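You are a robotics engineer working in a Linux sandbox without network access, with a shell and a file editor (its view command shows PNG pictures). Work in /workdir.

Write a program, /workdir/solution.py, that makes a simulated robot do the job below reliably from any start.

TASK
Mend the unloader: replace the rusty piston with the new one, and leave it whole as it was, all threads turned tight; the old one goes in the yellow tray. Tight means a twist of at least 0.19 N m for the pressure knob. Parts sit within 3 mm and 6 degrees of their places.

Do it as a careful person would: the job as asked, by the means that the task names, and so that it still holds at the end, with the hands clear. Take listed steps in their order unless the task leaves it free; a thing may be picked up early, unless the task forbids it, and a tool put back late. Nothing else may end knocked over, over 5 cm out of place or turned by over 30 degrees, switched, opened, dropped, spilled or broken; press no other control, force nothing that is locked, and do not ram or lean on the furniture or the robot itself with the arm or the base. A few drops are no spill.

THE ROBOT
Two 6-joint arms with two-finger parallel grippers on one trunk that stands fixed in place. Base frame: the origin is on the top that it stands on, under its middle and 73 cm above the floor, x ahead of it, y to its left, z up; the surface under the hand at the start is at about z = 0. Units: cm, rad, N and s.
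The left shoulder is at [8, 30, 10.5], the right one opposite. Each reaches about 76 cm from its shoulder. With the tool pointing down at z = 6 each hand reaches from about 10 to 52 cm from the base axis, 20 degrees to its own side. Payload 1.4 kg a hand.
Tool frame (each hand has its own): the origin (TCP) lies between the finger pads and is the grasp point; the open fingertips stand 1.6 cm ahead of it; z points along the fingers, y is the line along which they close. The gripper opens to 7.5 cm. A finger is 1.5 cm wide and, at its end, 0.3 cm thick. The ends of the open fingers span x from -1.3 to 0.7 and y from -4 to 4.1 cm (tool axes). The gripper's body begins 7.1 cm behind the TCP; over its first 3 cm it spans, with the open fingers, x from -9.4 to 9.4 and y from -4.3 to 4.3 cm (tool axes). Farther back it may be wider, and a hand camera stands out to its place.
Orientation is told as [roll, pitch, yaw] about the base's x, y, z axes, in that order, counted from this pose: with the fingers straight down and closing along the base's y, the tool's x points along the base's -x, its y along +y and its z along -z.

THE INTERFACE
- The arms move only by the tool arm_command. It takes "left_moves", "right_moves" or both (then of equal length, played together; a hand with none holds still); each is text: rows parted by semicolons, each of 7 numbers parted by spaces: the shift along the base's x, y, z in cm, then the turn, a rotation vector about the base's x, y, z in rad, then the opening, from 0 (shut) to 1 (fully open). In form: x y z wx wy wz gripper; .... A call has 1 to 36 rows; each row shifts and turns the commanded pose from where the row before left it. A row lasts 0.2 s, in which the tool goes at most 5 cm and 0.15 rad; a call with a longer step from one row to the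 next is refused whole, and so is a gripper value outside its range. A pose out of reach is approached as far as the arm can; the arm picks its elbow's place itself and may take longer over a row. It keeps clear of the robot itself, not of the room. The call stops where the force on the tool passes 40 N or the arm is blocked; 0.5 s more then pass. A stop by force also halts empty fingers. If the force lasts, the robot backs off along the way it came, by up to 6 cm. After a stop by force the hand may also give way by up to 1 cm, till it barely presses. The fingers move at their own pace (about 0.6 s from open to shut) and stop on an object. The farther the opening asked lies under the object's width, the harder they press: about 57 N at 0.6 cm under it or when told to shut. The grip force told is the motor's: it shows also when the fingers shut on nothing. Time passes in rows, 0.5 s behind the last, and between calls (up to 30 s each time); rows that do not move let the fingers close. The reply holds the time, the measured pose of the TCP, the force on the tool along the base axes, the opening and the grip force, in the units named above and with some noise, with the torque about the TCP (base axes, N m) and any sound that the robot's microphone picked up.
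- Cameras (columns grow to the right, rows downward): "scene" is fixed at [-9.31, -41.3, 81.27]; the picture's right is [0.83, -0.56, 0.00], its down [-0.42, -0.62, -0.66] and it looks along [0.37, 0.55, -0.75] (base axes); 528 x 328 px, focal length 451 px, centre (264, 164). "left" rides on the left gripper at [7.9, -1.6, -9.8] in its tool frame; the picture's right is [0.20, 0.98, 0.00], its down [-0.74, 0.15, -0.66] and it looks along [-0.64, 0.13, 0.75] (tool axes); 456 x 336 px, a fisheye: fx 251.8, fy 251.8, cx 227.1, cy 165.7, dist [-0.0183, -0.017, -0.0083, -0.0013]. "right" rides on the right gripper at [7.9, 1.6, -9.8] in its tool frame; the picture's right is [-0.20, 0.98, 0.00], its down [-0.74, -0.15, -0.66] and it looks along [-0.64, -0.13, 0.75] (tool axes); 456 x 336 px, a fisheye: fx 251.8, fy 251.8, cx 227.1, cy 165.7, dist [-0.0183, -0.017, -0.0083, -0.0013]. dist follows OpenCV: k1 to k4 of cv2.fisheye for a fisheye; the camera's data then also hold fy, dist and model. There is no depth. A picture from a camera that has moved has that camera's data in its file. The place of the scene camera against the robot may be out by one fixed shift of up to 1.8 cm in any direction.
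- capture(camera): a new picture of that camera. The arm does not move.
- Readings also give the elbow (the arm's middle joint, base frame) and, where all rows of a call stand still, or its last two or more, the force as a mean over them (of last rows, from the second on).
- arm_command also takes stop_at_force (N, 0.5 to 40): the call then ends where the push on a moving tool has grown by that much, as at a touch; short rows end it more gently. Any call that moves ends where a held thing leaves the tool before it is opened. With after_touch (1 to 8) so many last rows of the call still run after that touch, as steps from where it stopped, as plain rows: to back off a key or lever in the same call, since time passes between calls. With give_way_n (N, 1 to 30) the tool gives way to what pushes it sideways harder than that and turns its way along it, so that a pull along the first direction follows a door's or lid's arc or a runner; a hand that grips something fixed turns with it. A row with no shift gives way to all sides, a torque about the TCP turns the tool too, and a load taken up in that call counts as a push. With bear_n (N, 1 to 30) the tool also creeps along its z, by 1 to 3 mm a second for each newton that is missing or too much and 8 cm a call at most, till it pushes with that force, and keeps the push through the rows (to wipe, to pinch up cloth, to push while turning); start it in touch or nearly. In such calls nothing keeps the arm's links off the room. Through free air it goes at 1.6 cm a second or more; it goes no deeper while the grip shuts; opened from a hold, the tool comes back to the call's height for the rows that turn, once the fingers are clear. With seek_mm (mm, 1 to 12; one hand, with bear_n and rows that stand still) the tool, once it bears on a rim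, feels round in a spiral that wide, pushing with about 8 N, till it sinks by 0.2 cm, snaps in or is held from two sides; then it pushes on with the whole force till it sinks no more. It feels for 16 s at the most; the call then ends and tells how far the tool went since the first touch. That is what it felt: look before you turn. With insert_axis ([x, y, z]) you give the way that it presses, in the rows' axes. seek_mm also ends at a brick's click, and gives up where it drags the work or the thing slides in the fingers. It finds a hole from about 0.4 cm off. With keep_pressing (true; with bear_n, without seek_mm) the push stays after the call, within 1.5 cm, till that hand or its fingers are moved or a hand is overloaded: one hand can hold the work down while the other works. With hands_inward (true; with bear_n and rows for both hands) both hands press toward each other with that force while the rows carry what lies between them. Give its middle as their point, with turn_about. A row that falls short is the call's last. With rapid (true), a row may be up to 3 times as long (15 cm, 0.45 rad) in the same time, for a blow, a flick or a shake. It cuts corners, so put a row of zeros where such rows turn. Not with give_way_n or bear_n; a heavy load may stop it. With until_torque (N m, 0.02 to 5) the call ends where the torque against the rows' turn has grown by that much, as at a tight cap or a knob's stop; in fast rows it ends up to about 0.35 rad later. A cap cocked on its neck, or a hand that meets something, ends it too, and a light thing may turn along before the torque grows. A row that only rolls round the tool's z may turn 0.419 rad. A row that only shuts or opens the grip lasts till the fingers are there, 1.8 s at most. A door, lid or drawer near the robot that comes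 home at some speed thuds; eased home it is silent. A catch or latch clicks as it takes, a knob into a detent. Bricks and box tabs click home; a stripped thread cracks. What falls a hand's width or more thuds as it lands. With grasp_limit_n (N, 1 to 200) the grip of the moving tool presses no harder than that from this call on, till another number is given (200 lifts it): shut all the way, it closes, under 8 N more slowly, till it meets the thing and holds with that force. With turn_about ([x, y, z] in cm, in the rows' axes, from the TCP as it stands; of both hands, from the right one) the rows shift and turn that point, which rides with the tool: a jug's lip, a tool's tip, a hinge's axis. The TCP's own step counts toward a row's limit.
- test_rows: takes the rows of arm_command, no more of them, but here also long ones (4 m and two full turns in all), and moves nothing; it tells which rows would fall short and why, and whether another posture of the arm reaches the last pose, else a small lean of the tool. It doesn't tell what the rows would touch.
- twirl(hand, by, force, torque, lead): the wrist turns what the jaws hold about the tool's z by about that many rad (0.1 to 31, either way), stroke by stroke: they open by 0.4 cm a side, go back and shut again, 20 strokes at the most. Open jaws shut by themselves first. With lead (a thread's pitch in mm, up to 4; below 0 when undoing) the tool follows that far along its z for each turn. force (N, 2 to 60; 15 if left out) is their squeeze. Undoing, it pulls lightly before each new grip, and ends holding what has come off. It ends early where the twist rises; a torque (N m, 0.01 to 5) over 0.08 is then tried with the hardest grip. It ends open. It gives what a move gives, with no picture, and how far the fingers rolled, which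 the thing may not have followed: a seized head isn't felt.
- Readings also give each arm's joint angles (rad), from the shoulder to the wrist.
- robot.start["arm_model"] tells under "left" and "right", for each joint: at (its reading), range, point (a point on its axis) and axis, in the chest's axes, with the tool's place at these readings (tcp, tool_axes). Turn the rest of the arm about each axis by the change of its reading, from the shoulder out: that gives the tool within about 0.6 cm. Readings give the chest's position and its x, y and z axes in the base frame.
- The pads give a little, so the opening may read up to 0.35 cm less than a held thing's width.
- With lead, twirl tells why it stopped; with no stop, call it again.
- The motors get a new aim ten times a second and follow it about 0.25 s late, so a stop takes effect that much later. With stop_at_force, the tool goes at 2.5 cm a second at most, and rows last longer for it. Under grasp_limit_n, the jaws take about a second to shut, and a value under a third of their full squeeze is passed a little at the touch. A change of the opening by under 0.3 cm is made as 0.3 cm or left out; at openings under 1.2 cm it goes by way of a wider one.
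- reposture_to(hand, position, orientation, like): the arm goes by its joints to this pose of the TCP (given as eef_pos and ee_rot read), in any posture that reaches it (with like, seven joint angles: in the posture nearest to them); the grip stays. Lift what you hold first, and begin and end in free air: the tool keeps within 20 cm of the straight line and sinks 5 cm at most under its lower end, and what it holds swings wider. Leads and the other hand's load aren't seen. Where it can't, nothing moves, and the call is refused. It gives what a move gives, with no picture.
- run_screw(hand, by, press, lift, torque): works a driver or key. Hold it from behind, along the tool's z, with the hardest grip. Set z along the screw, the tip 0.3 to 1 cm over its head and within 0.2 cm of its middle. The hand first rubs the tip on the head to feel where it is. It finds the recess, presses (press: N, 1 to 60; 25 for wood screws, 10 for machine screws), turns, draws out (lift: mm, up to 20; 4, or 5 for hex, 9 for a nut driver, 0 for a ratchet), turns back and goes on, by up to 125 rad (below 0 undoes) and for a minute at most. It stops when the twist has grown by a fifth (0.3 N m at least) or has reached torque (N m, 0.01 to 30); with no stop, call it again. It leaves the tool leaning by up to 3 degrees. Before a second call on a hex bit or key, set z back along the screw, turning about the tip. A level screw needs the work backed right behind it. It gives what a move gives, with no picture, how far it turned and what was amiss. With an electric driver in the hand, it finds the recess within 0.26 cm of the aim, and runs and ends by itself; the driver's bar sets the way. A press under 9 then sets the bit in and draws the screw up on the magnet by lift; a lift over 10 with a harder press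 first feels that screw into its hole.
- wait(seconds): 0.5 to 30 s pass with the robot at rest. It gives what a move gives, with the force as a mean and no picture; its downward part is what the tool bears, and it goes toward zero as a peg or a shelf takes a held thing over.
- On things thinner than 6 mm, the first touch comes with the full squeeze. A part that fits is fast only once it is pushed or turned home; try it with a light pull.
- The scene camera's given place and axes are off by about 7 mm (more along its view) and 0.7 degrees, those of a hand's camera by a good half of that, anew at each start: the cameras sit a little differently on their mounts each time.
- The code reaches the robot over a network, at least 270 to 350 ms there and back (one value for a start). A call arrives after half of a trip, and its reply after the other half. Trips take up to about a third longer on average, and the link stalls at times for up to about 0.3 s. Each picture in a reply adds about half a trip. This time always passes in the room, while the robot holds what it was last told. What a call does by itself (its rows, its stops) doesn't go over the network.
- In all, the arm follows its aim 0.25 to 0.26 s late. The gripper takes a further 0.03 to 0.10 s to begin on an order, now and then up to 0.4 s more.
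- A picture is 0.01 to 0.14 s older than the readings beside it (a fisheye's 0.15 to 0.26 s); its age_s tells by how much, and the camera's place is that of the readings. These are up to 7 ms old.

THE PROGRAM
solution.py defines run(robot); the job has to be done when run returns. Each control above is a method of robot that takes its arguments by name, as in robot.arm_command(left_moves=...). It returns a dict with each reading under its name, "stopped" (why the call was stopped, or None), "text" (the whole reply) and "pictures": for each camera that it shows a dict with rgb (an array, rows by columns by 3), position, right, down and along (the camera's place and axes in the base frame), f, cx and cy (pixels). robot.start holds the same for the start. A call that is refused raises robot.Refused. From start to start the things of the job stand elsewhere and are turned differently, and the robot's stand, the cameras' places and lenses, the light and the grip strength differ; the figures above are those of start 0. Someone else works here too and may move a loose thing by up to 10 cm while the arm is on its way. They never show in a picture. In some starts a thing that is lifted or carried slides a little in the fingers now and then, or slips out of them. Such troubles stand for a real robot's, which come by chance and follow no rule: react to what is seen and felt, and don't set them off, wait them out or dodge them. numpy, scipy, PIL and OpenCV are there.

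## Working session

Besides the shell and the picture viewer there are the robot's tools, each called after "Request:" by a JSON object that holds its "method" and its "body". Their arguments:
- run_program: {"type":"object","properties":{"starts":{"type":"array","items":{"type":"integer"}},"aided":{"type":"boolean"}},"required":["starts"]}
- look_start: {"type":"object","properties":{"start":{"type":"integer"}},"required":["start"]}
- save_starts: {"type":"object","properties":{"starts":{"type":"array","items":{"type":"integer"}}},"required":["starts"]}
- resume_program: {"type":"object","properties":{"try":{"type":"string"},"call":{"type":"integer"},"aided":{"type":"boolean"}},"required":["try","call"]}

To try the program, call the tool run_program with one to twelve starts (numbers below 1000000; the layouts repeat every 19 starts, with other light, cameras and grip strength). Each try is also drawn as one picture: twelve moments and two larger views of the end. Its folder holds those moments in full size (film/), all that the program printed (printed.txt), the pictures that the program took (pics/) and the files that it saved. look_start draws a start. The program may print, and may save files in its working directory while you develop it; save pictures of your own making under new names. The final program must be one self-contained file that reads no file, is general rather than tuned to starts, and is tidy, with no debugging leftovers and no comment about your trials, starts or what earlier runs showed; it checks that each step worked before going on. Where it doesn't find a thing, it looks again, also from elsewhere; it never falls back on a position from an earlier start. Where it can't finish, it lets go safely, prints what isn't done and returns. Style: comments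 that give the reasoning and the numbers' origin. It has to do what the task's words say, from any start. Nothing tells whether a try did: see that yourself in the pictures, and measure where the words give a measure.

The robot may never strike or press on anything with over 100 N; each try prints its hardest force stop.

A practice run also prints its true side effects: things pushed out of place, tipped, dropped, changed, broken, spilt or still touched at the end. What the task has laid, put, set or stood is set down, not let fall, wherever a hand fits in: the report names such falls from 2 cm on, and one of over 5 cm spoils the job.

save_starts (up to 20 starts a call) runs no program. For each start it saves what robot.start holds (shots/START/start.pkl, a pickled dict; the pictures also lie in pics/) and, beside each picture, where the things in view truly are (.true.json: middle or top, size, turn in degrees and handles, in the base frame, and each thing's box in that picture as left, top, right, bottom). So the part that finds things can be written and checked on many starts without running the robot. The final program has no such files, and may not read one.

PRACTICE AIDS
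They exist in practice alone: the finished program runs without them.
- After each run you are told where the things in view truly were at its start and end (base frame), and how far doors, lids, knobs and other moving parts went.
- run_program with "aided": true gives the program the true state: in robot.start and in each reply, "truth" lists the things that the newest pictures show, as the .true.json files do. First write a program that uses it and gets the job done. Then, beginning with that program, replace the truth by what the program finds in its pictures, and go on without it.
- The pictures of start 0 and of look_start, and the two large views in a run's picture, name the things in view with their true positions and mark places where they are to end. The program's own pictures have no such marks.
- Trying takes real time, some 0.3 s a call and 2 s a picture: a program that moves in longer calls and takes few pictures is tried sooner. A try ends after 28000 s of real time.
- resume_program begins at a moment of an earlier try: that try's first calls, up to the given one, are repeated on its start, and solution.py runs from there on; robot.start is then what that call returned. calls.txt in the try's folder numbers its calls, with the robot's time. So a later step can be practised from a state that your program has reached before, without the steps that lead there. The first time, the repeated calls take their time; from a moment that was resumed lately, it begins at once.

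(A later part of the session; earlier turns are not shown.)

Request:
{"method": "run_program", "body": {"starts": [195,196,197,198,199,200,201,202,203,204,205,206]}}

```text
start 195: the program ran to its end; ended at 539 s after 344 calls; force stops 0; side effects: none; picture: runs/044_start195/film.png
truly, at the start (base frame, cm): new piston middle [23.0, 24.1, 2.2], turned -2.0 degrees; pressure knob middle [19.5, 12.0, 7.4], turned -90.0 degrees; scrap top [17.2, -4.7, 0.4], turned -97.0 degrees; green spray tip middle [27.3, 41.5, 2.1], turned -90.0 degrees; leaflet middle [47.9, -37.0, 13.3], turned -90.0 degrees; red spray tip middle [22.9, 41.5, 2.1], turned -90.0 degrees; rotor middle [23.5, -26.0, 1.9], turned -90.0 degrees; leaflet middle [38.5, 13.0, 13.3], turned -91.0 degrees; black spray tip middle [18.5, 41.5, 2.1], turned -90.0 degrees; nozzle cone middle [20.5, -18.0, 3.4], turned -90.0 degrees; white spray tip middle [14.1, 41.5, 2.1], turned -90.0 degrees; nozzle inlet body middle [20.5, -37.0, 2.2], turned -90.0 degrees; yellow spray tip middle [9.7, 41.5, 2.1], turned -90.0 degrees; yellow tray middle [17.2, -4.7, 1.1], turned -97.0 degrees; hour meter middle [8.5, 49.0, 1.3], turned -102.0 degrees; control panel middle [22.0, 61.5, 2.3], turned -90.0 degrees
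truly, at the end (base frame, cm): pressure knob middle [19.5, 12.0, 7.4], turned 117.0 degrees; rusty piston middle [17.3, -5.5, 2.6], turned -119.0 degrees; scrap top [17.2, -4.7, 0.4], turned -97.0 degrees; nozzle inlet body middle [20.5, -37.0, 2.2], turned -90.0 degrees; red spray tip middle [22.9, 41.5, 2.1], turned -90.0 degrees; black spray tip middle [18.5, 41.5, 2.1], turned -90.0 degrees; rotor middle [23.5, -26.0, 1.9], turned -90.0 degrees; green spray tip middle [27.3, 41.5, 2.1], turned -90.0 degrees; white spray tip middle [14.1, 41.5, 2.1], turned -90.0 degrees; gauze filter middle [14.5, -26.0, 1.3], turned -90.0 degrees; nozzle cone middle [20.5, -18.0, 3.4], turned -90.0 degrees; hour meter middle [8.5, 49.0, 1.3], turned -102.0 degrees; leaflet middle [38.5, 13.0, 13.3], turned -91.0 degrees; leaflet middle [47.9, -37.0, 13.3], turned -90.0 degrees; pressure gauge middle [8.3, 57.0, 1.4], turned -65.0 degrees; control panel middle [22.0, 61.5, 2.3], turned -90.0 degrees
The knob holds 0.71 N m after 3.99 turns.
Done: the new piston is in the valve and the rusty one in the tray.

start 196: the program ran to its end; ended at 609 s after 374 calls; force stops 0; side effects: none; picture: runs/044_start196/film.png
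truly, at the start (base frame, cm): new piston middle [19.8, 8.7, 2.2], turned 161.0 degrees; pressure knob middle [29.5, -3.0, 7.4], turned -90.0 degrees; scrap top [15.1, -5.1, 0.4], turned -130.0 degrees; green spray tip middle [37.3, 26.5, 2.1], turned -90.0 degrees; red spray tip middle [32.9, 26.5, 2.1], turned -90.0 degrees; nozzle cone middle [30.5, -33.0, 3.4], turned -90.0 degrees; black spray tip middle [28.5, 26.5, 2.1], turned -90.0 degrees; rotor middle [33.5, -41.0, 1.9], turned -90.0 degrees; white spray tip middle [24.1, 26.5, 2.1], turned -90.0 degrees; control panel middle [32.0, 46.5, 2.3], turned -90.0 degrees; gauze filter middle [24.5, -41.0, 1.3], turned -90.0 degrees; yellow spray tip middle [19.7, 26.5, 2.1], turned -90.0 degrees; hour meter middle [18.5, 34.0, 1.3], turned -102.0 degrees; leaflet middle [57.9, 46.5, 13.3], turned -90.0 degrees; nozzle inlet body middle [30.5, -52.0, 2.2], turned -90.0 degrees; pressure gauge middle [18.3, 42.0, 1.4], turned -65.0 degrees
truly, at the end (base frame, cm): new piston middle [29.5, -3.0, 5.2], turned 144.0 degrees; pressure knob middle [29.5, -3.0, 7.4], turned 56.0 degrees; rusty piston middle [14.9, -5.4, 2.6], turned -145.0 degrees; scrap top [15.1, -5.1, 0.4], turned -130.0 degrees; hour meter middle [18.5, 34.0, 1.3], turned -102.0 degrees; yellow spray tip middle [19.7, 26.5, 2.1], turned -90.0 degrees; nozzle cone middle [30.5, -33.0, 3.4], turned -90.0 degrees; pressure gauge middle [18.3, 42.0, 1.4], turned -65.0 degrees; black spray tip middle [28.5, 26.5, 2.1], turned -90.0 degrees; gauze filter middle [24.5, -41.0, 1.3], turned -90.0 degrees; rotor middle [33.5, -41.0, 1.9], turned -90.0 degrees; soap knob middle [18.8, 48.9, 0.9], turned -130.0 degrees; control panel middle [32.0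, 46.5, 2.3], turned -90.0 degrees; rocker unit middle [18.5, 54.5, 1.4], turned -75.0 degrees; nozzle inlet body middle [30.5, -52.0, 2.2], turned -90.0 degrees; yellow tray middle [15.1, -5.1, 1.1], turned -130.0 degrees
The knob holds 0.86 N m after 4.01 turns.
Done: the new piston is in the valve and the rusty one in the tray.

start 197: the program ran to its end; ended at 589 s after 363 calls; force stops 0; side effects: none; picture: runs/044_start197/film.png
truly, at the start (base frame, cm): new piston middle [28.5, 26.9, 2.2], turned -143.0 degrees; pressure knob middle [29.5, 12.0, 7.4], turned -90.0 degrees; scrap top [38.0, 17.6, 0.4], turned 14.0 degrees; rotor middle [33.5, -26.0, 1.9], turned -90.0 degrees; green spray tip middle [37.3, 41.5, 2.1], turned -90.0 degrees; nozzle inlet body middle [30.5, -37.0, 2.2], turned -90.0 degrees; red spray tip middle [32.9, 41.5, 2.1], turned -90.0 degrees; yellow tray middle [38.0, 17.6, 1.1], turned 14.0 degrees; nozzle cone middle [30.5, -18.0, 3.4], turned -90.0 degrees; black spray tip middle [28.5, 41.5, 2.1], turned -90.0 degrees; gauze filter middle [24.5, -26.0, 1.3], turned -90.0 degrees; leaflet middle [57.9, -37.0, 13.3], turned -90.0 degrees; white spray tip middle [24.1, 41.5, 2.1], turned -90.0 degrees; leaflet middle [56.2, 14.5, 13.3], turned -90.0 degrees; yellow spray tip middle [19.7, 41.5, 2.1], turned -90.0 degrees; hour meter middle [18.5, 49.0, 1.3], turned -102.0 degrees
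truly, at the end (base frame, cm): pressure knob middle [29.5, 12.0, 7.4], turned 83.0 degrees; rusty piston middle [38.2, 17.7, 2.6], turned -65.0 degrees; yellow spray tip middle [19.7, 41.5, 2.1], turned -90.0 degrees; white spray tip middle [24.1, 41.5, 2.1], turned -90.0 degrees; gauze filter middle [24.5, -26.0, 1.3], turned -90.0 degrees; black spray tip middle [28.5, 41.5, 2.1], turned -90.0 degrees; nozzle inlet body middle [30.5, -37.0, 2.2], turned -90.0 degrees; red spray tip middle [32.9, 41.5, 2.1], turned -90.0 degrees; rotor middle [33.5, -26.0, 1.9], turned -90.0 degrees; hour meter middle [18.5, 49.0, 1.3], turned -102.0 degrees; nozzle cone middle [30.5, -18.0, 3.4], turned -90.0 degrees; green spray tip middle [37.3, 41.5, 2.1], turned -90.0 degrees; yellow tray middle [38.0, 17.6, 1.1], turned 14.0 degrees; pressure gauge middle [18.3, 57.0, 1.4], turned -65.0 degrees; control panel middle [32.0, 61.5, 2.3], turned -90.0 degrees; soap knob middle [18.8, 63.9, 0.9], turned -130.0 degrees
The knob holds 0.82 N m after 4.01 turns.
Done: the new piston is in the valve and the rusty one in the tray.

start 198: the program ran to its end; ended at 763 s after 425 calls; force stops 0; side effects: none; picture: runs/044_start198/film.png
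truly, at the start (base frame, cm): new piston middle [37.0, -9.5, 2.2], turned 72.0 degrees; pressure knob middle [29.5, -3.0, 7.4], turned -90.0 degrees; scrap top [20.1, -16.1, 0.4], turned -68.0 degrees; green spray tip middle [37.3, 26.5, 2.1], turned -90.0 degrees; red spray tip middle [32.9, 26.5, 2.1], turned -90.0 degrees; nozzle cone middle [30.5, -33.0, 3.4], turned -90.0 degrees; black spray tip middle [28.5, 26.5, 2.1], turned -90.0 degrees; rotor middle [33.5, -41.0, 1.9], turned -90.0 degrees; white spray tip middle [24.1, 26.5, 2.1], turned -90.0 degrees; control panel middle [32.0, 46.5, 2.3], turned -90.0 degrees; gauze filter middle [24.5, -41.0, 1.3], turned -90.0 degrees; leaflet middle [57.9, 46.5, 13.3], turned -90.0 degrees; nozzle inlet body middle [30.5, -52.0, 2.2], turned -90.0 degrees; yellow tray middle [20.1, -16.1, 1.1], turned -68.0 degrees; pressure gauge middle [18.3, 42.0, 1.4], turned -65.0 degrees; leaflet middle [57.9, -52.0, 13.3], turned -90.0 degrees
truly, at the end (base frame, cm): new piston middle [29.5, -3.0, 5.2], turned 81.0 degrees; pressure knob middle [29.5, -3.0, 7.4], turned 114.0 degrees; rusty piston middle [19.9, -16.3, 2.6], turned -103.0 degrees; scrap top [20.1, -16.1, 0.4], turned -68.0 degrees; yellow spray tip middle [19.7, 26.5, 2.1], turned -90.0 degrees; white spray tip middle [24.1, 26.5, 2.1], turned -90.0 degrees; nozzle cone middle [30.5, -33.0, 3.4], turned -90.0 degrees; black spray tip middle [28.5, 26.5, 2.1], turned -90.0 degrees; gauze filter middle [24.5, -41.0, 1.3], turned -90.0 degrees; red spray tip middle [32.9, 26.5, 2.1], turned -90.0 degrees; rotor middle [33.5, -41.0, 1.9], turned -90.0 degrees; green spray tip middle [37.3, 26.5, 2.1], turned -90.0 degrees; control panel middle [32.0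, 46.5, 2.3], turned -90.0 degrees; yellow tray middle [20.1, -16.1, 1.1], turned -68.0 degrees; nozzle inlet body middle [30.5, -52.0, 2.2], turned -90.0 degrees; leaflet middle [57.9, 46.5, 13.3], turned -90.0 degrees
The guide has slipped out of the fingers.
The knob holds 0.73 N m after 4.01 turns.
Done: the new piston is in the valve and the rusty one in the tray.

start 199: the program ran to its end; ended at 602 s after 353 calls; force stops 0; side effects: none; picture: runs/044_start199/film.png
truly, at the start (base frame, cm): new piston middle [30.1, 21.5, 2.2], turned -157.0 degrees; pressure knob middle [29.5, 7.0, 7.4], turned -90.0 degrees; scrap top [19.4, -1.7, 0.4], turned -155.0 degrees; rotor middle [33.5, -31.0, 1.9], turned -90.0 degrees; black spray tip middle [28.5, 36.5, 2.1], turned -90.0 degrees; red spray tip middle [32.9, 36.5, 2.1], turned -90.0 degrees; white spray tip middle [24.1, 36.5, 2.1], turned -90.0 degrees; green spray tip middle [37.3, 36.5, 2.1], turned -90.0 degrees; nozzle cone middle [30.5, -23.0, 3.4], turned -90.0 degrees; yellow spray tip middle [19.7, 36.5, 2.1], turned -90.0 degrees; nozzle inlet body middle [30.5, -42.0, 2.2], turned -90.0 degrees; gauze filter middle [24.5, -31.0, 1.3], turned -90.0 degrees; leaflet middle [57.9, -42.0, 13.3], turned -90.0 degrees; hour meter middle [18.5, 44.0, 1.3], turned -102.0 degrees; pressure gauge middle [18.3, 52.0, 1.4], turned -65.0 degrees; control panel middle [32.0, 56.5, 2.3], turned -90.0 degrees
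truly, at the end (base frame, cm): pressure knob middle [29.5, 7.0, 7.4], turned -162.0 degrees; rusty piston middle [19.3, -2.1, 2.6], turned -122.0 degrees; scrap top [19.4, -1.7, 0.4], turned -155.0 degrees; yellow spray tip middle [19.7, 36.5, 2.1], turned -90.0 degrees; white spray tip middle [24.1, 36.5, 2.1], turned -90.0 degrees; gauze filter middle [24.5, -31.0, 1.3], turned -90.0 degrees; black spray tip middle [28.5, 36.5, 2.1], turned -90.0 degrees; red spray tip middle [32.9, 36.5, 2.1], turned -90.0 degrees; hour meter middle [18.5, 44.0, 1.3], turned -102.0 degrees; nozzle cone middle [30.5, -23.0, 3.4], turned -90.0 degrees; nozzle inlet body middle [30.5, -42.0, 2.2], turned -90.0 degrees; rotor middle [33.5, -31.0, 1.9], turned -90.0 degrees; green spray tip middle [37.3, 36.5, 2.1], turned -90.0 degrees; pressure gauge middle [18.3, 52.0, 1.4], turned -65.0 degrees; control panel middle [32.0, 56.5, 2.3], turned -90.0 degrees; soap knob middle [18.8, 58.9, 0.9], turned -130.0 degrees
The knob holds 0.87 N m after 4.00 turns.
Done: the new piston is in the valve and the rusty one in the tray.

start 200: the program ran to its end; ended at 622 s after 395 calls; force stops 0; side effects: none; picture: runs/044_start200/film.png
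truly, at the start (base frame, cm): new piston middle [40.1, -10.4, 2.2], turned 129.0 degrees; pressure knob middle [34.5, 2.0, 7.4], turned -90.0 degrees; scrap top [20.7, 13.9, 0.4], turned 5.0 degrees; red spray tip middle [37.9, 31.5, 2.1], turned -90.0 degrees; green spray tip middle [42.3, 31.5, 2.1], turned -90.0 degrees; nozzle cone middle [35.5, -28.0, 3.4], turned -90.0 degrees; black spray tip middle [33.5, 31.5, 2.1], turned -90.0 degrees; rotor middle [38.5, -36.0, 1.9], turned -90.0 degrees; white spray tip middle [29.1, 31.5, 2.1], turned -90.0 degrees; gauze filter middle [29.5, -36.0, 1.3], turned -90.0 degrees; yellow spray tip middle [24.7, 31.5, 2.1], turned -90.0 degrees; nozzle inlet body middle [35.5, -47.0, 2.2], turned -90.0 degrees; hour meter middle [23.5, 39.0, 1.3], turned -102.0 degrees; control panel middle [37.0, 51.5, 2.3], turned -90.0 degrees; pressure gauge middle [23.3, 47.0, 1.4], turned -65.0 degrees; yellow tray middle [20.7, 13.9, 1.1], turned 5.0 degrees
truly, at the end (base frame, cm): pressure knob middle [34.5, 2.0, 7.4], turned 53.0 degrees; rusty piston middle [20.7, 14.4, 2.6], turned -93.0 degrees; scrap top [20.7, 13.9, 0.4], turned 5.0 degrees; yellow spray tip middle [24.7, 31.5, 2.1], turned -90.0 degrees; white spray tip middle [29.1, 31.5, 2.1], turned -90.0 degrees; hour meter middle [23.5, 39.0, 1.3], turned -102.0 degrees; gauze filter middle [29.5, -36.0, 1.3], turned -90.0 degrees; black spray tip middle [33.5, 31.5, 2.1], turned -90.0 degrees; nozzle cone middle [35.5, -28.0, 3.4], turned -90.0 degrees; pressure gauge middle [23.3, 47.0, 1.4], turned -65.0 degrees; red spray tip middle [37.9, 31.5, 2.1], turned -90.0 degrees; rotor middle [38.5, -36.0, 1.9], turned -90.0 degrees; green spray tip middle [42.3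, 31.5, 2.1], turned -90.0 degrees; nozzle inlet body middle [35.5, -47.0, 2.2], turned -90.0 degrees; yellow tray middle [20.7, 13.9, 1.1], turned 5.0 degrees; soap knob middle [23.8, 53.9, 0.9], turned -130.0 degrees
The knob holds 0.93 N m after 3.99 turns.
Done: the new piston is in the valve and the rusty one in the tray.

start 201: the program ran to its end; ended at 550 s after 356 calls; force stops 0; side effects: none; picture: runs/044_start201/film.png
truly, at the start (base frame, cm): new piston middle [10.4, 17.2, 2.2], turned -50.0 degrees; pressure knob middle [24.5, 12.0, 7.4], turned -90.0 degrees; scrap top [20.9, -4.9, 0.4], turned -92.0 degrees; leaflet middle [52.9, -37.0, 13.3], turned -90.0 degrees; rotor middle [28.5, -26.0, 1.9], turned -90.0 degrees; green spray tip middle [32.3, 41.5, 2.1], turned -90.0 degrees; red spray tip middle [27.9, 41.5, 2.1], turned -90.0 degrees; nozzle inlet body middle [25.5, -37.0, 2.2], turned -90.0 degrees; nozzle cone middle [25.5, -18.0, 3.4], turned -90.0 degrees; leaflet middle [48.7, 11.0, 13.3], turned -98.0 degrees; black spray tip middle [23.5, 41.5, 2.1], turned -90.0 degrees; yellow tray middle [20.9, -4.9, 1.1], turned -92.0 degrees; leaflet middle [52.9, 61.5, 13.3], turned -90.0 degrees; control panel middle [27.0, 61.5, 2.3], turned -90.0 degrees; pressure gauge middle [13.3, 57.0, 1.4], turned -65.0 degrees; soap knob middle [13.8, 63.9, 0.9], turned -130.0 degrees
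truly, at the end (base frame, cm): pressure knob middle [24.5, 12.0, 7.4], turned 91.0 degrees; rusty piston middle [21.5, -4.9, 2.6], turned -86.0 degrees; scrap top [20.9, -4.9, 0.4], turned -92.0 degrees; nozzle inlet body middle [25.5, -37.0, 2.2], turned -90.0 degrees; black spray tip middle [23.5, 41.5, 2.1], turned -90.0 degrees; white spray tip middle [19.1, 41.5, 2.1], turned -90.0 degrees; gauze filter middle [19.5, -26.0, 1.3], turned -90.0 degrees; red spray tip middle [27.9, 41.5, 2.1], turned -90.0 degrees; yellow spray tip middle [14.7, 41.5, 2.1], turned -90.0 degrees; rotor middle [28.5, -26.0, 1.9], turned -90.0 degrees; green spray tip middle [32.3, 41.5, 2.1], turned -90.0 degrees; nozzle cone middle [25.5, -18.0, 3.4], turned -90.0 degrees; hour meter middle [13.5, 49.0, 1.3], turned -102.0 degrees; pressure gauge middle [13.3, 57.0, 1.4], turned -65.0 degrees; control panel middle [27.0, 61.5, 2.3], turned -90.0 degrees; yellow tray middle [20.9, -4.9, 1.1], turned -92.0 degrees
The knob holds 0.82 N m after 3.99 turns.
Done: the new piston is in the valve and the rusty one in the tray.

start 202: the program ran to its end; ended at 573 s after 359 calls; force stops 0; side effects: none; picture: runs/044_start202/film.png
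truly, at the start (base frame, cm): new piston middle [29.2, 4.3, 2.2], turned 32.0 degrees; pressure knob middle [34.5, 2.0, 7.4], turned -90.0 degrees; scrap top [26.9, -11.2, 0.4], turned -87.0 degrees; red spray tip middle [37.9, 31.5, 2.1], turned -90.0 degrees; green spray tip middle [42.3, 31.5, 2.1], turned -90.0 degrees; nozzle cone middle [35.5, -28.0, 3.4], turned -90.0 degrees; black spray tip middle [33.5, 31.5, 2.1], turned -90.0 degrees; rotor middle [38.5, -36.0, 1.9], turned -90.0 degrees; white spray tip middle [29.1, 31.5, 2.1], turned -90.0 degrees; gauze filter middle [29.5, -36.0, 1.3], turned -90.0 degrees; yellow spray tip middle [24.7, 31.5, 2.1], turned -90.0 degrees; nozzle inlet body middle [35.5, -47.0, 2.2], turned -90.0 degrees; hour meter middle [23.5, 39.0, 1.3], turned -102.0 degrees; control panel middle [37.0, 51.5, 2.3], turned -90.0 degrees; yellow tray middle [26.9, -11.2, 1.1], turned -87.0 degrees; pressure gauge middle [23.3, 47.0, 1.4], turned -65.0 degrees
truly, at the end (base frame, cm): pressure knob middle [34.5, 2.0, 7.4], turned 36.0 degrees; rusty piston middle [27.1, -11.6, 2.6], turned -169.0 degrees; scrap top [27.0, -11.2, 0.4], turned -87.0 degrees; yellow spray tip middle [24.7, 31.5, 2.1], turned -90.0 degrees; white spray tip middle [29.1, 31.5, 2.1], turned -90.0 degrees; gauze filter middle [29.5, -36.0, 1.3], turned -90.0 degrees; black spray tip middle [33.5, 31.5, 2.1], turned -90.0 degrees; nozzle cone middle [35.5, -28.0, 3.4], turned -90.0 degrees; red spray tip middle [37.9, 31.5, 2.1], turned -90.0 degrees; rotor middle [38.5, -36.0, 1.9], turned -90.0 degrees; nozzle inlet body middle [35.5, -47.0, 2.2], turned -90.0 degrees; green spray tip middle [42.3, 31.5, 2.1], turned -90.0 degrees; yellow tray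 middle [27.0, -11.2, 1.1], turned -87.0 degrees; control panel middle [37.0, 51.5, 2.3], turned -90.0 degrees; leaflet middle [62.9, -47.0, 13.3], turned -90.0 degrees
The knob holds 0.78 N m after 3.99 turns.
Done: the new piston is in the valve and the rusty one in the tray.

start 203: the program ran to its end; ended at 560 s after 364 calls; force stops 0; side effects: none; picture: runs/044_start203/film.png
truly, at the start (base frame, cm): new piston middle [25.6, 7.2, 2.2], turned 10.0 degrees; pressure knob middle [29.5, -3.0, 7.4], turned -90.0 degrees; scrap top [26.5, -16.8, 0.4], turned -89.0 degrees; green spray tip middle [37.3, 26.5, 2.1], turned -90.0 degrees; red spray tip middle [32.9, 26.5, 2.1], turned -90.0 degrees; nozzle cone middle [30.5, -33.0, 3.4], turned -90.0 degrees; black spray tip middle [28.5, 26.5, 2.1], turned -90.0 degrees; rotor middle [33.5, -41.0, 1.9], turned -90.0 degrees; white spray tip middle [24.1, 26.5, 2.1], turned -90.0 degrees; control panel middle [32.0, 46.5, 2.3], turned -90.0 degrees; yellow tray middle [26.5, -16.8, 1.1], turned -89.0 degrees; gauze filter middle [24.5, -41.0, 1.3], turned -90.0 degrees; yellow spray tip middle [19.7, 26.5, 2.1], turned -90.0 degrees; hour meter middle [18.5, 34.0, 1.3], turned -102.0 degrees; leaflet middle [57.9, 46.5, 13.3], turned -90.0 degrees; nozzle inlet body middle [30.5, -52.0, 2.2], turned -90.0 degrees
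truly, at the end (base frame, cm): new piston middle [29.5, -3.0, 5.2], turned -3.0 degrees; pressure knob middle [29.5, -3.0, 7.4], turned 83.0 degrees; rusty piston middle [26.9, -17.2, 2.6], turned -102.0 degrees; scrap top [26.5, -16.8, 0.4], turned -89.0 degrees; yellow spray tip middle [19.7, 26.5, 2.1], turned -90.0 degrees; white spray tip middle [24.1, 26.5, 2.1], turned -90.0 degrees; hour meter middle [18.5, 34.0, 1.3], turned -102.0 degrees; nozzle cone middle [30.5, -33.0, 3.4], turned -90.0 degrees; black spray tip middle [28.5, 26.5, 2.1], turned -90.0 degrees; gauze filter middle [24.5, -41.0, 1.3], turned -90.0 degrees; pressure gauge middle [18.3, 42.0, 1.4], turned -65.0 degrees; red spray tip middle [32.9, 26.5, 2.1], turned -90.0 degrees; rotor middle [33.5, -41.0, 1.9], turned -90.0 degrees; green spray tip middle [37.3, 26.5, 2.1], turned -90.0 degrees; control panel middle [32.0, 46.5, 2.3], turned -90.0 degrees; soap knob middle [18.8, 48.9, 0.9], turned -130.0 degrees
The knob holds 0.69 N m after 4.01 turns.
Done: the new piston is in the valve and the rusty one in the tray.

start 204: the program ran to its end; ended at 597 s after 365 calls; force stops 0; side effects: none; picture: runs/044_start204/film.png
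truly, at the start (base frame, cm): new piston middle [29.7, 26.5, 2.2], turned -135.0 degrees; pressure knob middle [34.5, 12.0, 7.4], turned -90.0 degrees; scrap top [35.1, -5.6, 0.4], turned -123.0 degrees; rotor middle [38.5, -26.0, 1.9], turned -90.0 degrees; nozzle inlet body middle [35.5, -37.0, 2.2], turned -90.0 degrees; red spray tip middle [37.9, 41.5, 2.1], turned -90.0 degrees; green spray tip middle [42.3, 41.5, 2.1], turned -90.0 degrees; nozzle cone middle [35.5, -18.0, 3.4], turned -90.0 degrees; gauze filter middle [29.5, -26.0, 1.3], turned -90.0 degrees; black spray tip middle [33.5, 41.5, 2.1], turned -90.0 degrees; white spray tip middle [29.1, 41.5, 2.1], turned -90.0 degrees; yellow spray tip middle [24.7, 41.5, 2.1], turned -90.0 degrees; leaflet middle [62.9, -37.0, 13.3], turned -90.0 degrees; leaflet middle [57.8, 9.6, 13.3], turned -98.0 degrees; yellow tray middle [35.1, -5.6, 1.1], turned -123.0 degrees; hour meter middle [23.5, 49.0, 1.3], turned -102.0 degrees
truly, at the end (base frame, cm): pressure knob middle [34.5, 12.0, 7.4], turned -169.0 degrees; rusty piston middle [35.6, -5.8, 2.6], turned -108.0 degrees; scrap top [35.1, -5.6, 0.4], turned -123.0 degrees; yellow spray tip middle [24.7, 41.5, 2.1], turned -90.0 degrees; white spray tip middle [29.1, 41.5, 2.1], turned -90.0 degrees; gauze filter middle [29.5, -26.0, 1.3], turned -90.0 degrees; black spray tip middle [33.5, 41.5, 2.1], turned -90.0 degrees; nozzle inlet body middle [35.5, -37.0, 2.2], turned -90.0 degrees; hour meter middle [23.5, 49.0, 1.3], turned -102.0 degrees; red spray tip middle [37.9, 41.5, 2.1], turned -90.0 degrees; nozzle cone middle [35.5, -18.0, 3.4], turned -90.0 degrees; green spray tip middle [42.3, 41.5, 2.1], turned -90.0 degrees; pressure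 gauge middle [23.3, 57.0, 1.4], turned -65.0 degrees; yellow tray middle [35.1, -5.6, 1.1], turned -123.0 degrees; soap knob middle [23.8, 63.9, 0.9], turned -130.0 degrees; control panel middle [37.0, 61.5, 2.3], turned -90.0 degrees
The knob holds 0.81 N m after 4.00 turns.
Done: the new piston is in the valve and the rusty one in the tray.

start 205: the program ran to its end; ended at 561 s after 359 calls; force stops 0; side effects: none; picture: runs/044_start205/film.png
truly, at the start (base frame, cm): new piston middle [16.4, 16.7, 2.2], turned 120.0 degrees; pressure knob middle [24.5, -3.0, 7.4], turned -90.0 degrees; scrap top [23.7, -20.6, 0.4], turned -68.0 degrees; green spray tip middle [32.3, 26.5, 2.1], turned -90.0 degrees; red spray tip middle [27.9, 26.5, 2.1], turned -90.0 degrees; nozzle cone middle [25.5, -33.0, 3.4], turned -90.0 degrees; black spray tip middle [23.5, 26.5, 2.1], turned -90.0 degrees; rotor middle [28.5, -41.0, 1.9], turned -90.0 degrees; leaflet middle [52.9, 46.5, 13.3], turned -90.0 degrees; yellow tray middle [23.7, -20.6, 1.1], turned -68.0 degrees; control panel middle [27.0, 46.5, 2.3], turned -90.0 degrees; leaflet middle [50.5, -7.3, 13.3], turned -91.0 degrees; gauze filter middle [19.5, -41.0, 1.3], turned -90.0 degrees; leaflet middle [52.9, -52.0, 13.3], turned -90.0 degrees; nozzle inlet body middle [25.5, -52.0, 2.2], turned -90.0 degrees
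truly, at the end (base frame, cm): new piston middle [24.5, -3.0, 5.2], turned 99.0 degrees; pressure knob middle [24.5, -3.0, 7.4], turned 69.0 degrees; rusty piston middle [24.0, -20.9, 2.6], turned -101.0 degrees; scrap top [23.7, -20.6, 0.4], turned -68.0 degrees; nozzle cone middle [25.5, -33.0, 3.4], turned -90.0 degrees; black spray tip middle [23.5, 26.5, 2.1], turned -90.0 degrees; red spray tip middle [27.9, 26.5, 2.1], turned -90.0 degrees; gauze filter middle [19.5, -41.0, 1.3], turned -90.0 degrees; rotor middle [28.5, -41.0, 1.9], turned -90.0 degrees; green spray tip middle [32.3, 26.5, 2.1], turned -90.0 degrees; control panel middle [27.0, 46.5, 2.3], turned -90.0 degrees; yellow tray middle [23.7, -20.6, 1.1], turned -68.0 degrees; nozzle inlet body middle [25.5, -52.0, 2.2], turned -90.0 degrees; leaflet middle [52.9, 46.5, 13.3], turned -90.0 degrees; leaflet middle [52.9, -52.0, 13.3], turned -90.0 degrees; leaflet middle [50.5, -7.3, 13.3], turned -91.0 degrees
The knob holds 0.89 N m after 4.01 turns.
Done: the new piston is in the valve and the rusty one in the tray.

start 206: the program ran to its end; ended at 596 s after 361 calls; force stops 0; side effects: none; picture: runs/044_start206/film.png
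truly, at the start (base frame, cm): new piston middle [22.2, 11.9, 2.2], turned -51.0 degrees; pressure knob middle [29.5, -3.0, 7.4], turned -90.0 degrees; scrap top [18.5, -10.3, 0.4], turned -78.0 degrees; green spray tip middle [37.3, 26.5, 2.1], turned -90.0 degrees; red spray tip middle [32.9, 26.5, 2.1], turned -90.0 degrees; nozzle cone middle [30.5, -33.0, 3.4], turned -90.0 degrees; black spray tip middle [28.5, 26.5, 2.1], turned -90.0 degrees; rotor middle [33.5, -41.0, 1.9], turned -90.0 degrees; white spray tip middle [24.1, 26.5, 2.1], turned -90.0 degrees; control panel middle [32.0, 46.5, 2.3], turned -90.0 degrees; gauze filter middle [24.5, -41.0, 1.3], turned -90.0 degrees; hour meter middle [18.5, 34.0, 1.3], turned -102.0 degrees; leaflet middle [57.9, 46.5, 13.3], turned -90.0 degrees; nozzle inlet body middle [30.5, -52.0, 2.2], turned -90.0 degrees; pressure gauge middle [18.3, 42.0, 1.4], turned -65.0 degrees; leaflet middle [57.9, -52.0, 13.3], turned -90.0 degrees
truly, at the end (base frame, cm): new piston middle [29.5, -3.0, 5.2], turned -70.0 degrees; pressure knob middle [29.5, -3.0, 7.4], turned 79.0 degrees; rusty piston middle [18.4, -10.6, 2.6], turned -81.0 degrees; scrap top [18.5, -10.3, 0.4], turned -78.0 degrees; yellow spray tip middle [19.7, 26.5, 2.1], turned -90.0 degrees; white spray tip middle [24.1, 26.5, 2.1], turned -90.0 degrees; nozzle cone middle [30.5, -33.0, 3.4], turned -90.0 degrees; black spray tip middle [28.5, 26.5, 2.1], turned -90.0 degrees; gauze filter middle [24.5, -41.0, 1.3], turned -90.0 degrees; rotor middle [33.5, -41.0, 1.9], turned -90.0 degrees; control panel middle [32.0, 46.5, 2.3], turned -90.0 degrees; nozzle inlet body middle [30.5, -52.0, 2.2], turned -90.0 degrees; yellow tray middle [18.5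, -10.3, 1.1], turned -78.0 degrees; leaflet middle [57.9, 46.5, 13.3], turned -90.0 degrees; leaflet middle [57.9, -52.0, 13.3], turned -90.0 degrees; leaflet middle [51.1, -2.8, 13.3], turned -92.0 degrees
The knob holds 0.67 N m after 4.01 turns.
Done: the new piston is in the valve and the rusty one in the tray.
```

View /workdir/runs/044_start198/film.png

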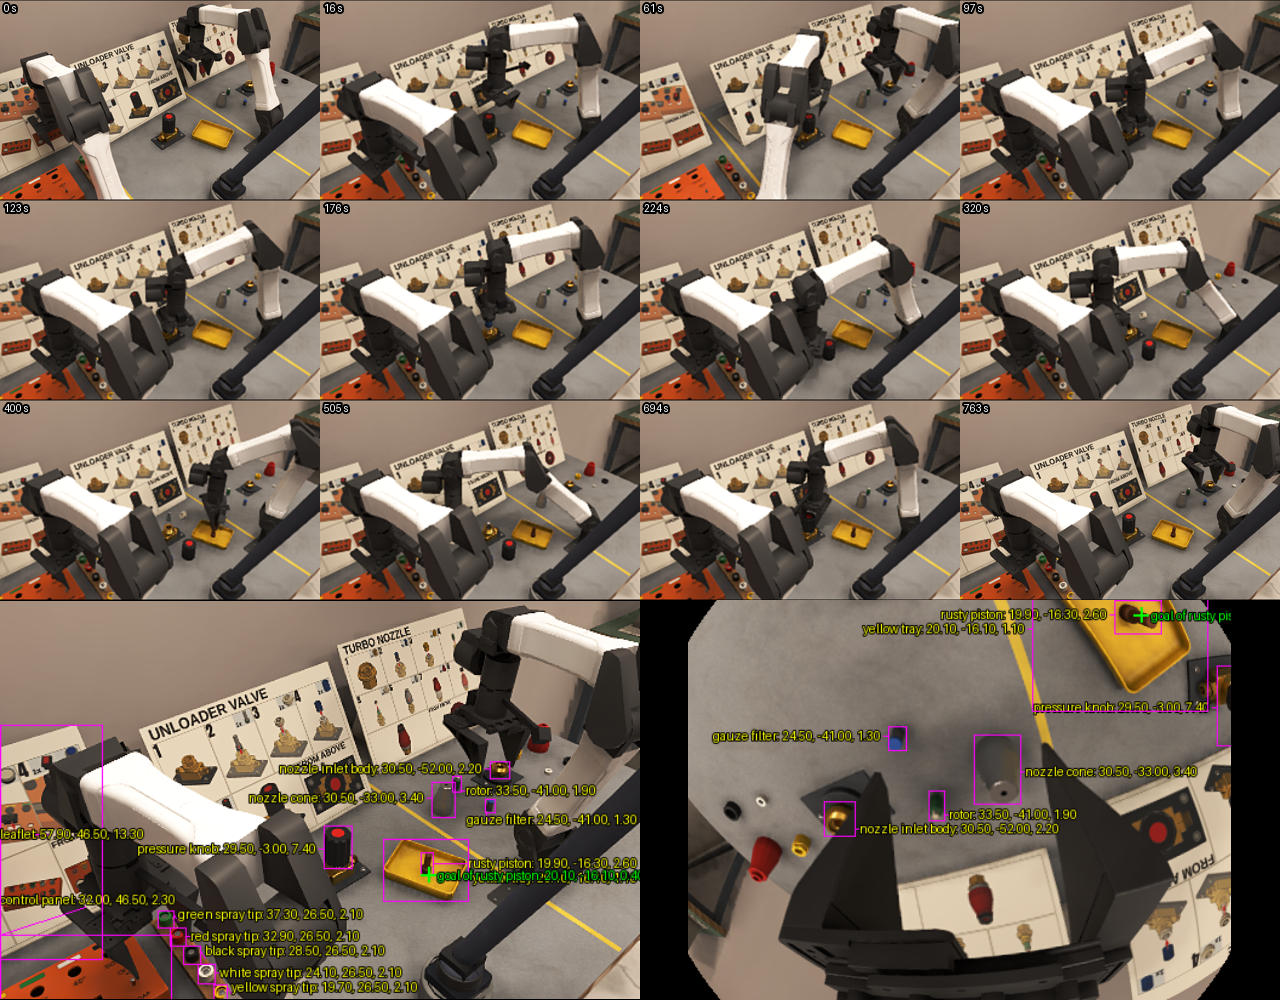

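```bash
cd /workdir; ls runs/044_start198/pics | wc -l; ls runs/044_start198/pics | grep png | tr '\n' ' '; cat mont.py
```

```text
164
000_left.png 000_right.png 000_scene.png 001_scene.png 004_scene.png 008_right.png 011_right.png 015_right.png 019_right.png 023_right.png 026_right.png 032_left.png 035_left.png 039_left.png 043_left.png 047_left.png 050_left.png 054_right.png 102_right.png 110_right.png 119_right.png 123_right.png 126_right.png 129_right.png 138_right.png 146_right.png 150_right.png 153_right.png 156_right.png 165_right.png 172_right.png 176_right.png 180_right.png 184_right.png 188_right.png 192_right.png 196_right.png 199_right.png 207_right.png 213_right.png 216_right.png 226_right.png 229_right.png 231_right.png 234_right.png 240_right.png 243_right.png 245_right.png 247_right.png 263_right.png 266_right.png 268_right.png 272_right.png 278_right.png 286_right.png 298_right.png 306_right.png 316_right.png 319_right.png 322_right.png 325_right.png 328_right.png 331_right.png 333_right.png 336_right.png 354_right.png 357_right.png 359_right.png 362_right.png 367_right.png 371_right.png 373_right.png 375_right.png 386_right.png 389_right.png 391_right.png 398_right.png 402_right.png 404_right.png 406_right.png 409_right.png 471_right.png import sys,glob,cv2,numpy as np
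def mont(files,out,cols=3,scale=1.0,crop=None):
    ims=[]
    for f in files:
        im=cv2.imread(f)
        if crop: im=im[crop[1]:crop[3],crop[0]:crop[2]]
        im=cv2.resize(im,None,fx=scale,fy=scale,interpolation=cv2.INTER_CUBIC if scale>1 else cv2.INTER_AREA)
        cv2.putText(im,f.split('/')[-1][:-4],(3,12),0,.45,(0,255,0),1); ims.append(im)
    h=max(i.shape[0] for i in ims); w=max(i.shape[1] for i in ims)
    ims=[cv2.copyMakeBorder(i,0,h-i.shape[0],0,w-i.shape[1],0) for i in ims]
    while len(ims)%cols: ims.append(np.zeros_like(ims[0]))
    cv2.imwrite(out,np.vstack([np.hstack(ims[i:i+cols]) for i in range(0,len(ims),cols)]))
if __name__=='__main__':
    import argparse
    p=argparse.ArgumentParser(); p.add_argument('files',nargs='+'); p.add_argument('-c',type=int,default=3); p.add_argument('-s',type=float,default=1); p.add_argument('-o',default='/workdir/v/a.png'); p.add_argument('--crop',type=int,nargs=4)
    a=p.parse_args(); mont(a.files,a.o,a.c,a.s,a.crop)
```

```bash
cd /workdir && P=runs/044_start198/pics && python mont.py $P/{165,172,180,184,325,331,336,354,357,359,362,367,371,373,375,386}_right.png -c 4 -s 1.4 --crop 110 80 340 260
```

```text
(no output)
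```

View /workdir/v/a.png

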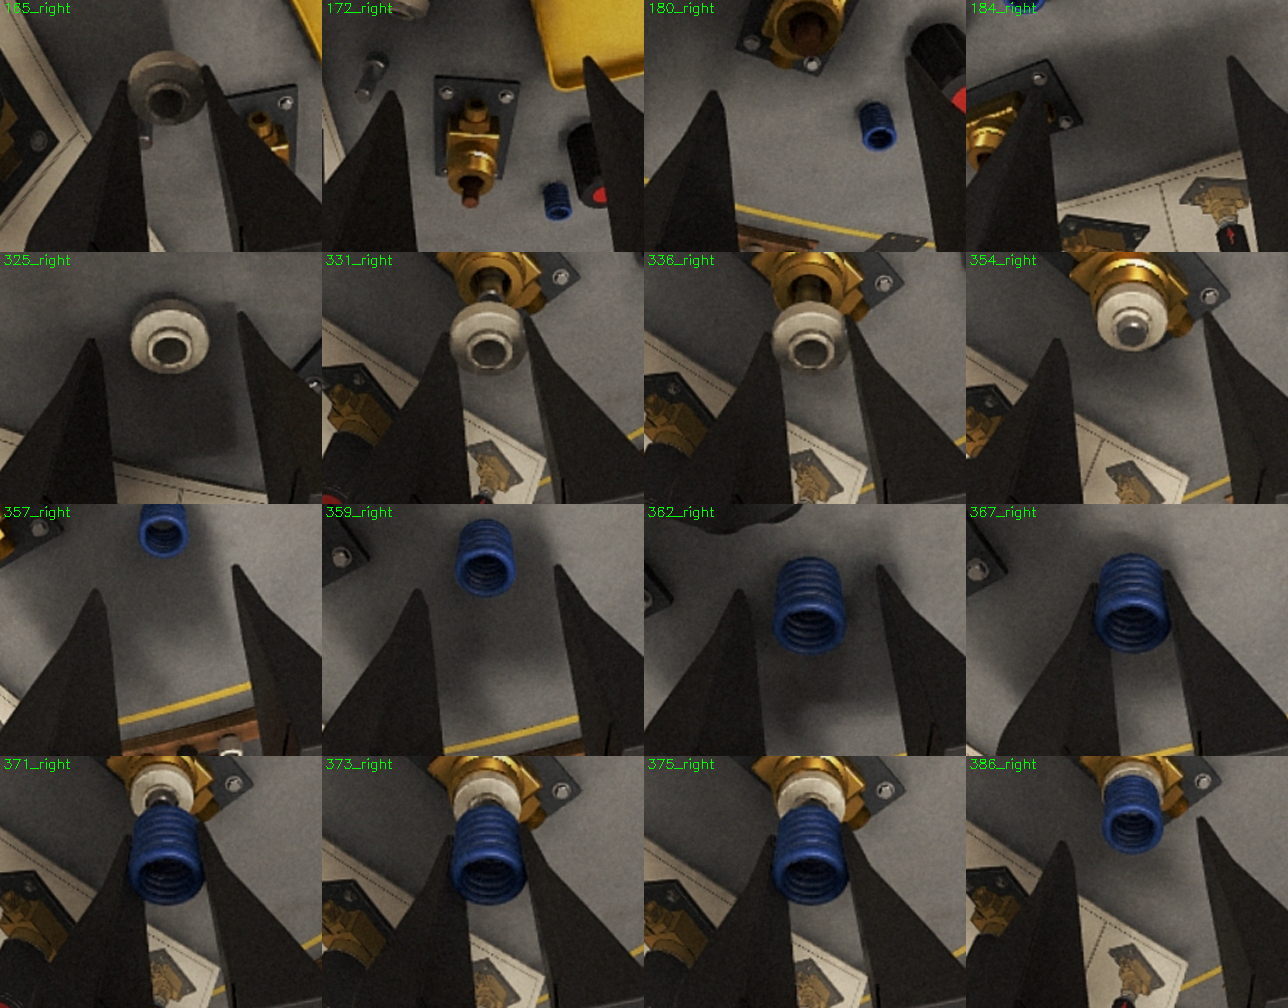

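```bash
cd /workdir && P=runs/044_start198/pics && python mont.py $P/{146,150,153,156,319,322,331,354}_right.png -c 4 -s 2.4 --crop 170 70 300 200
```

```text
(no output)
```

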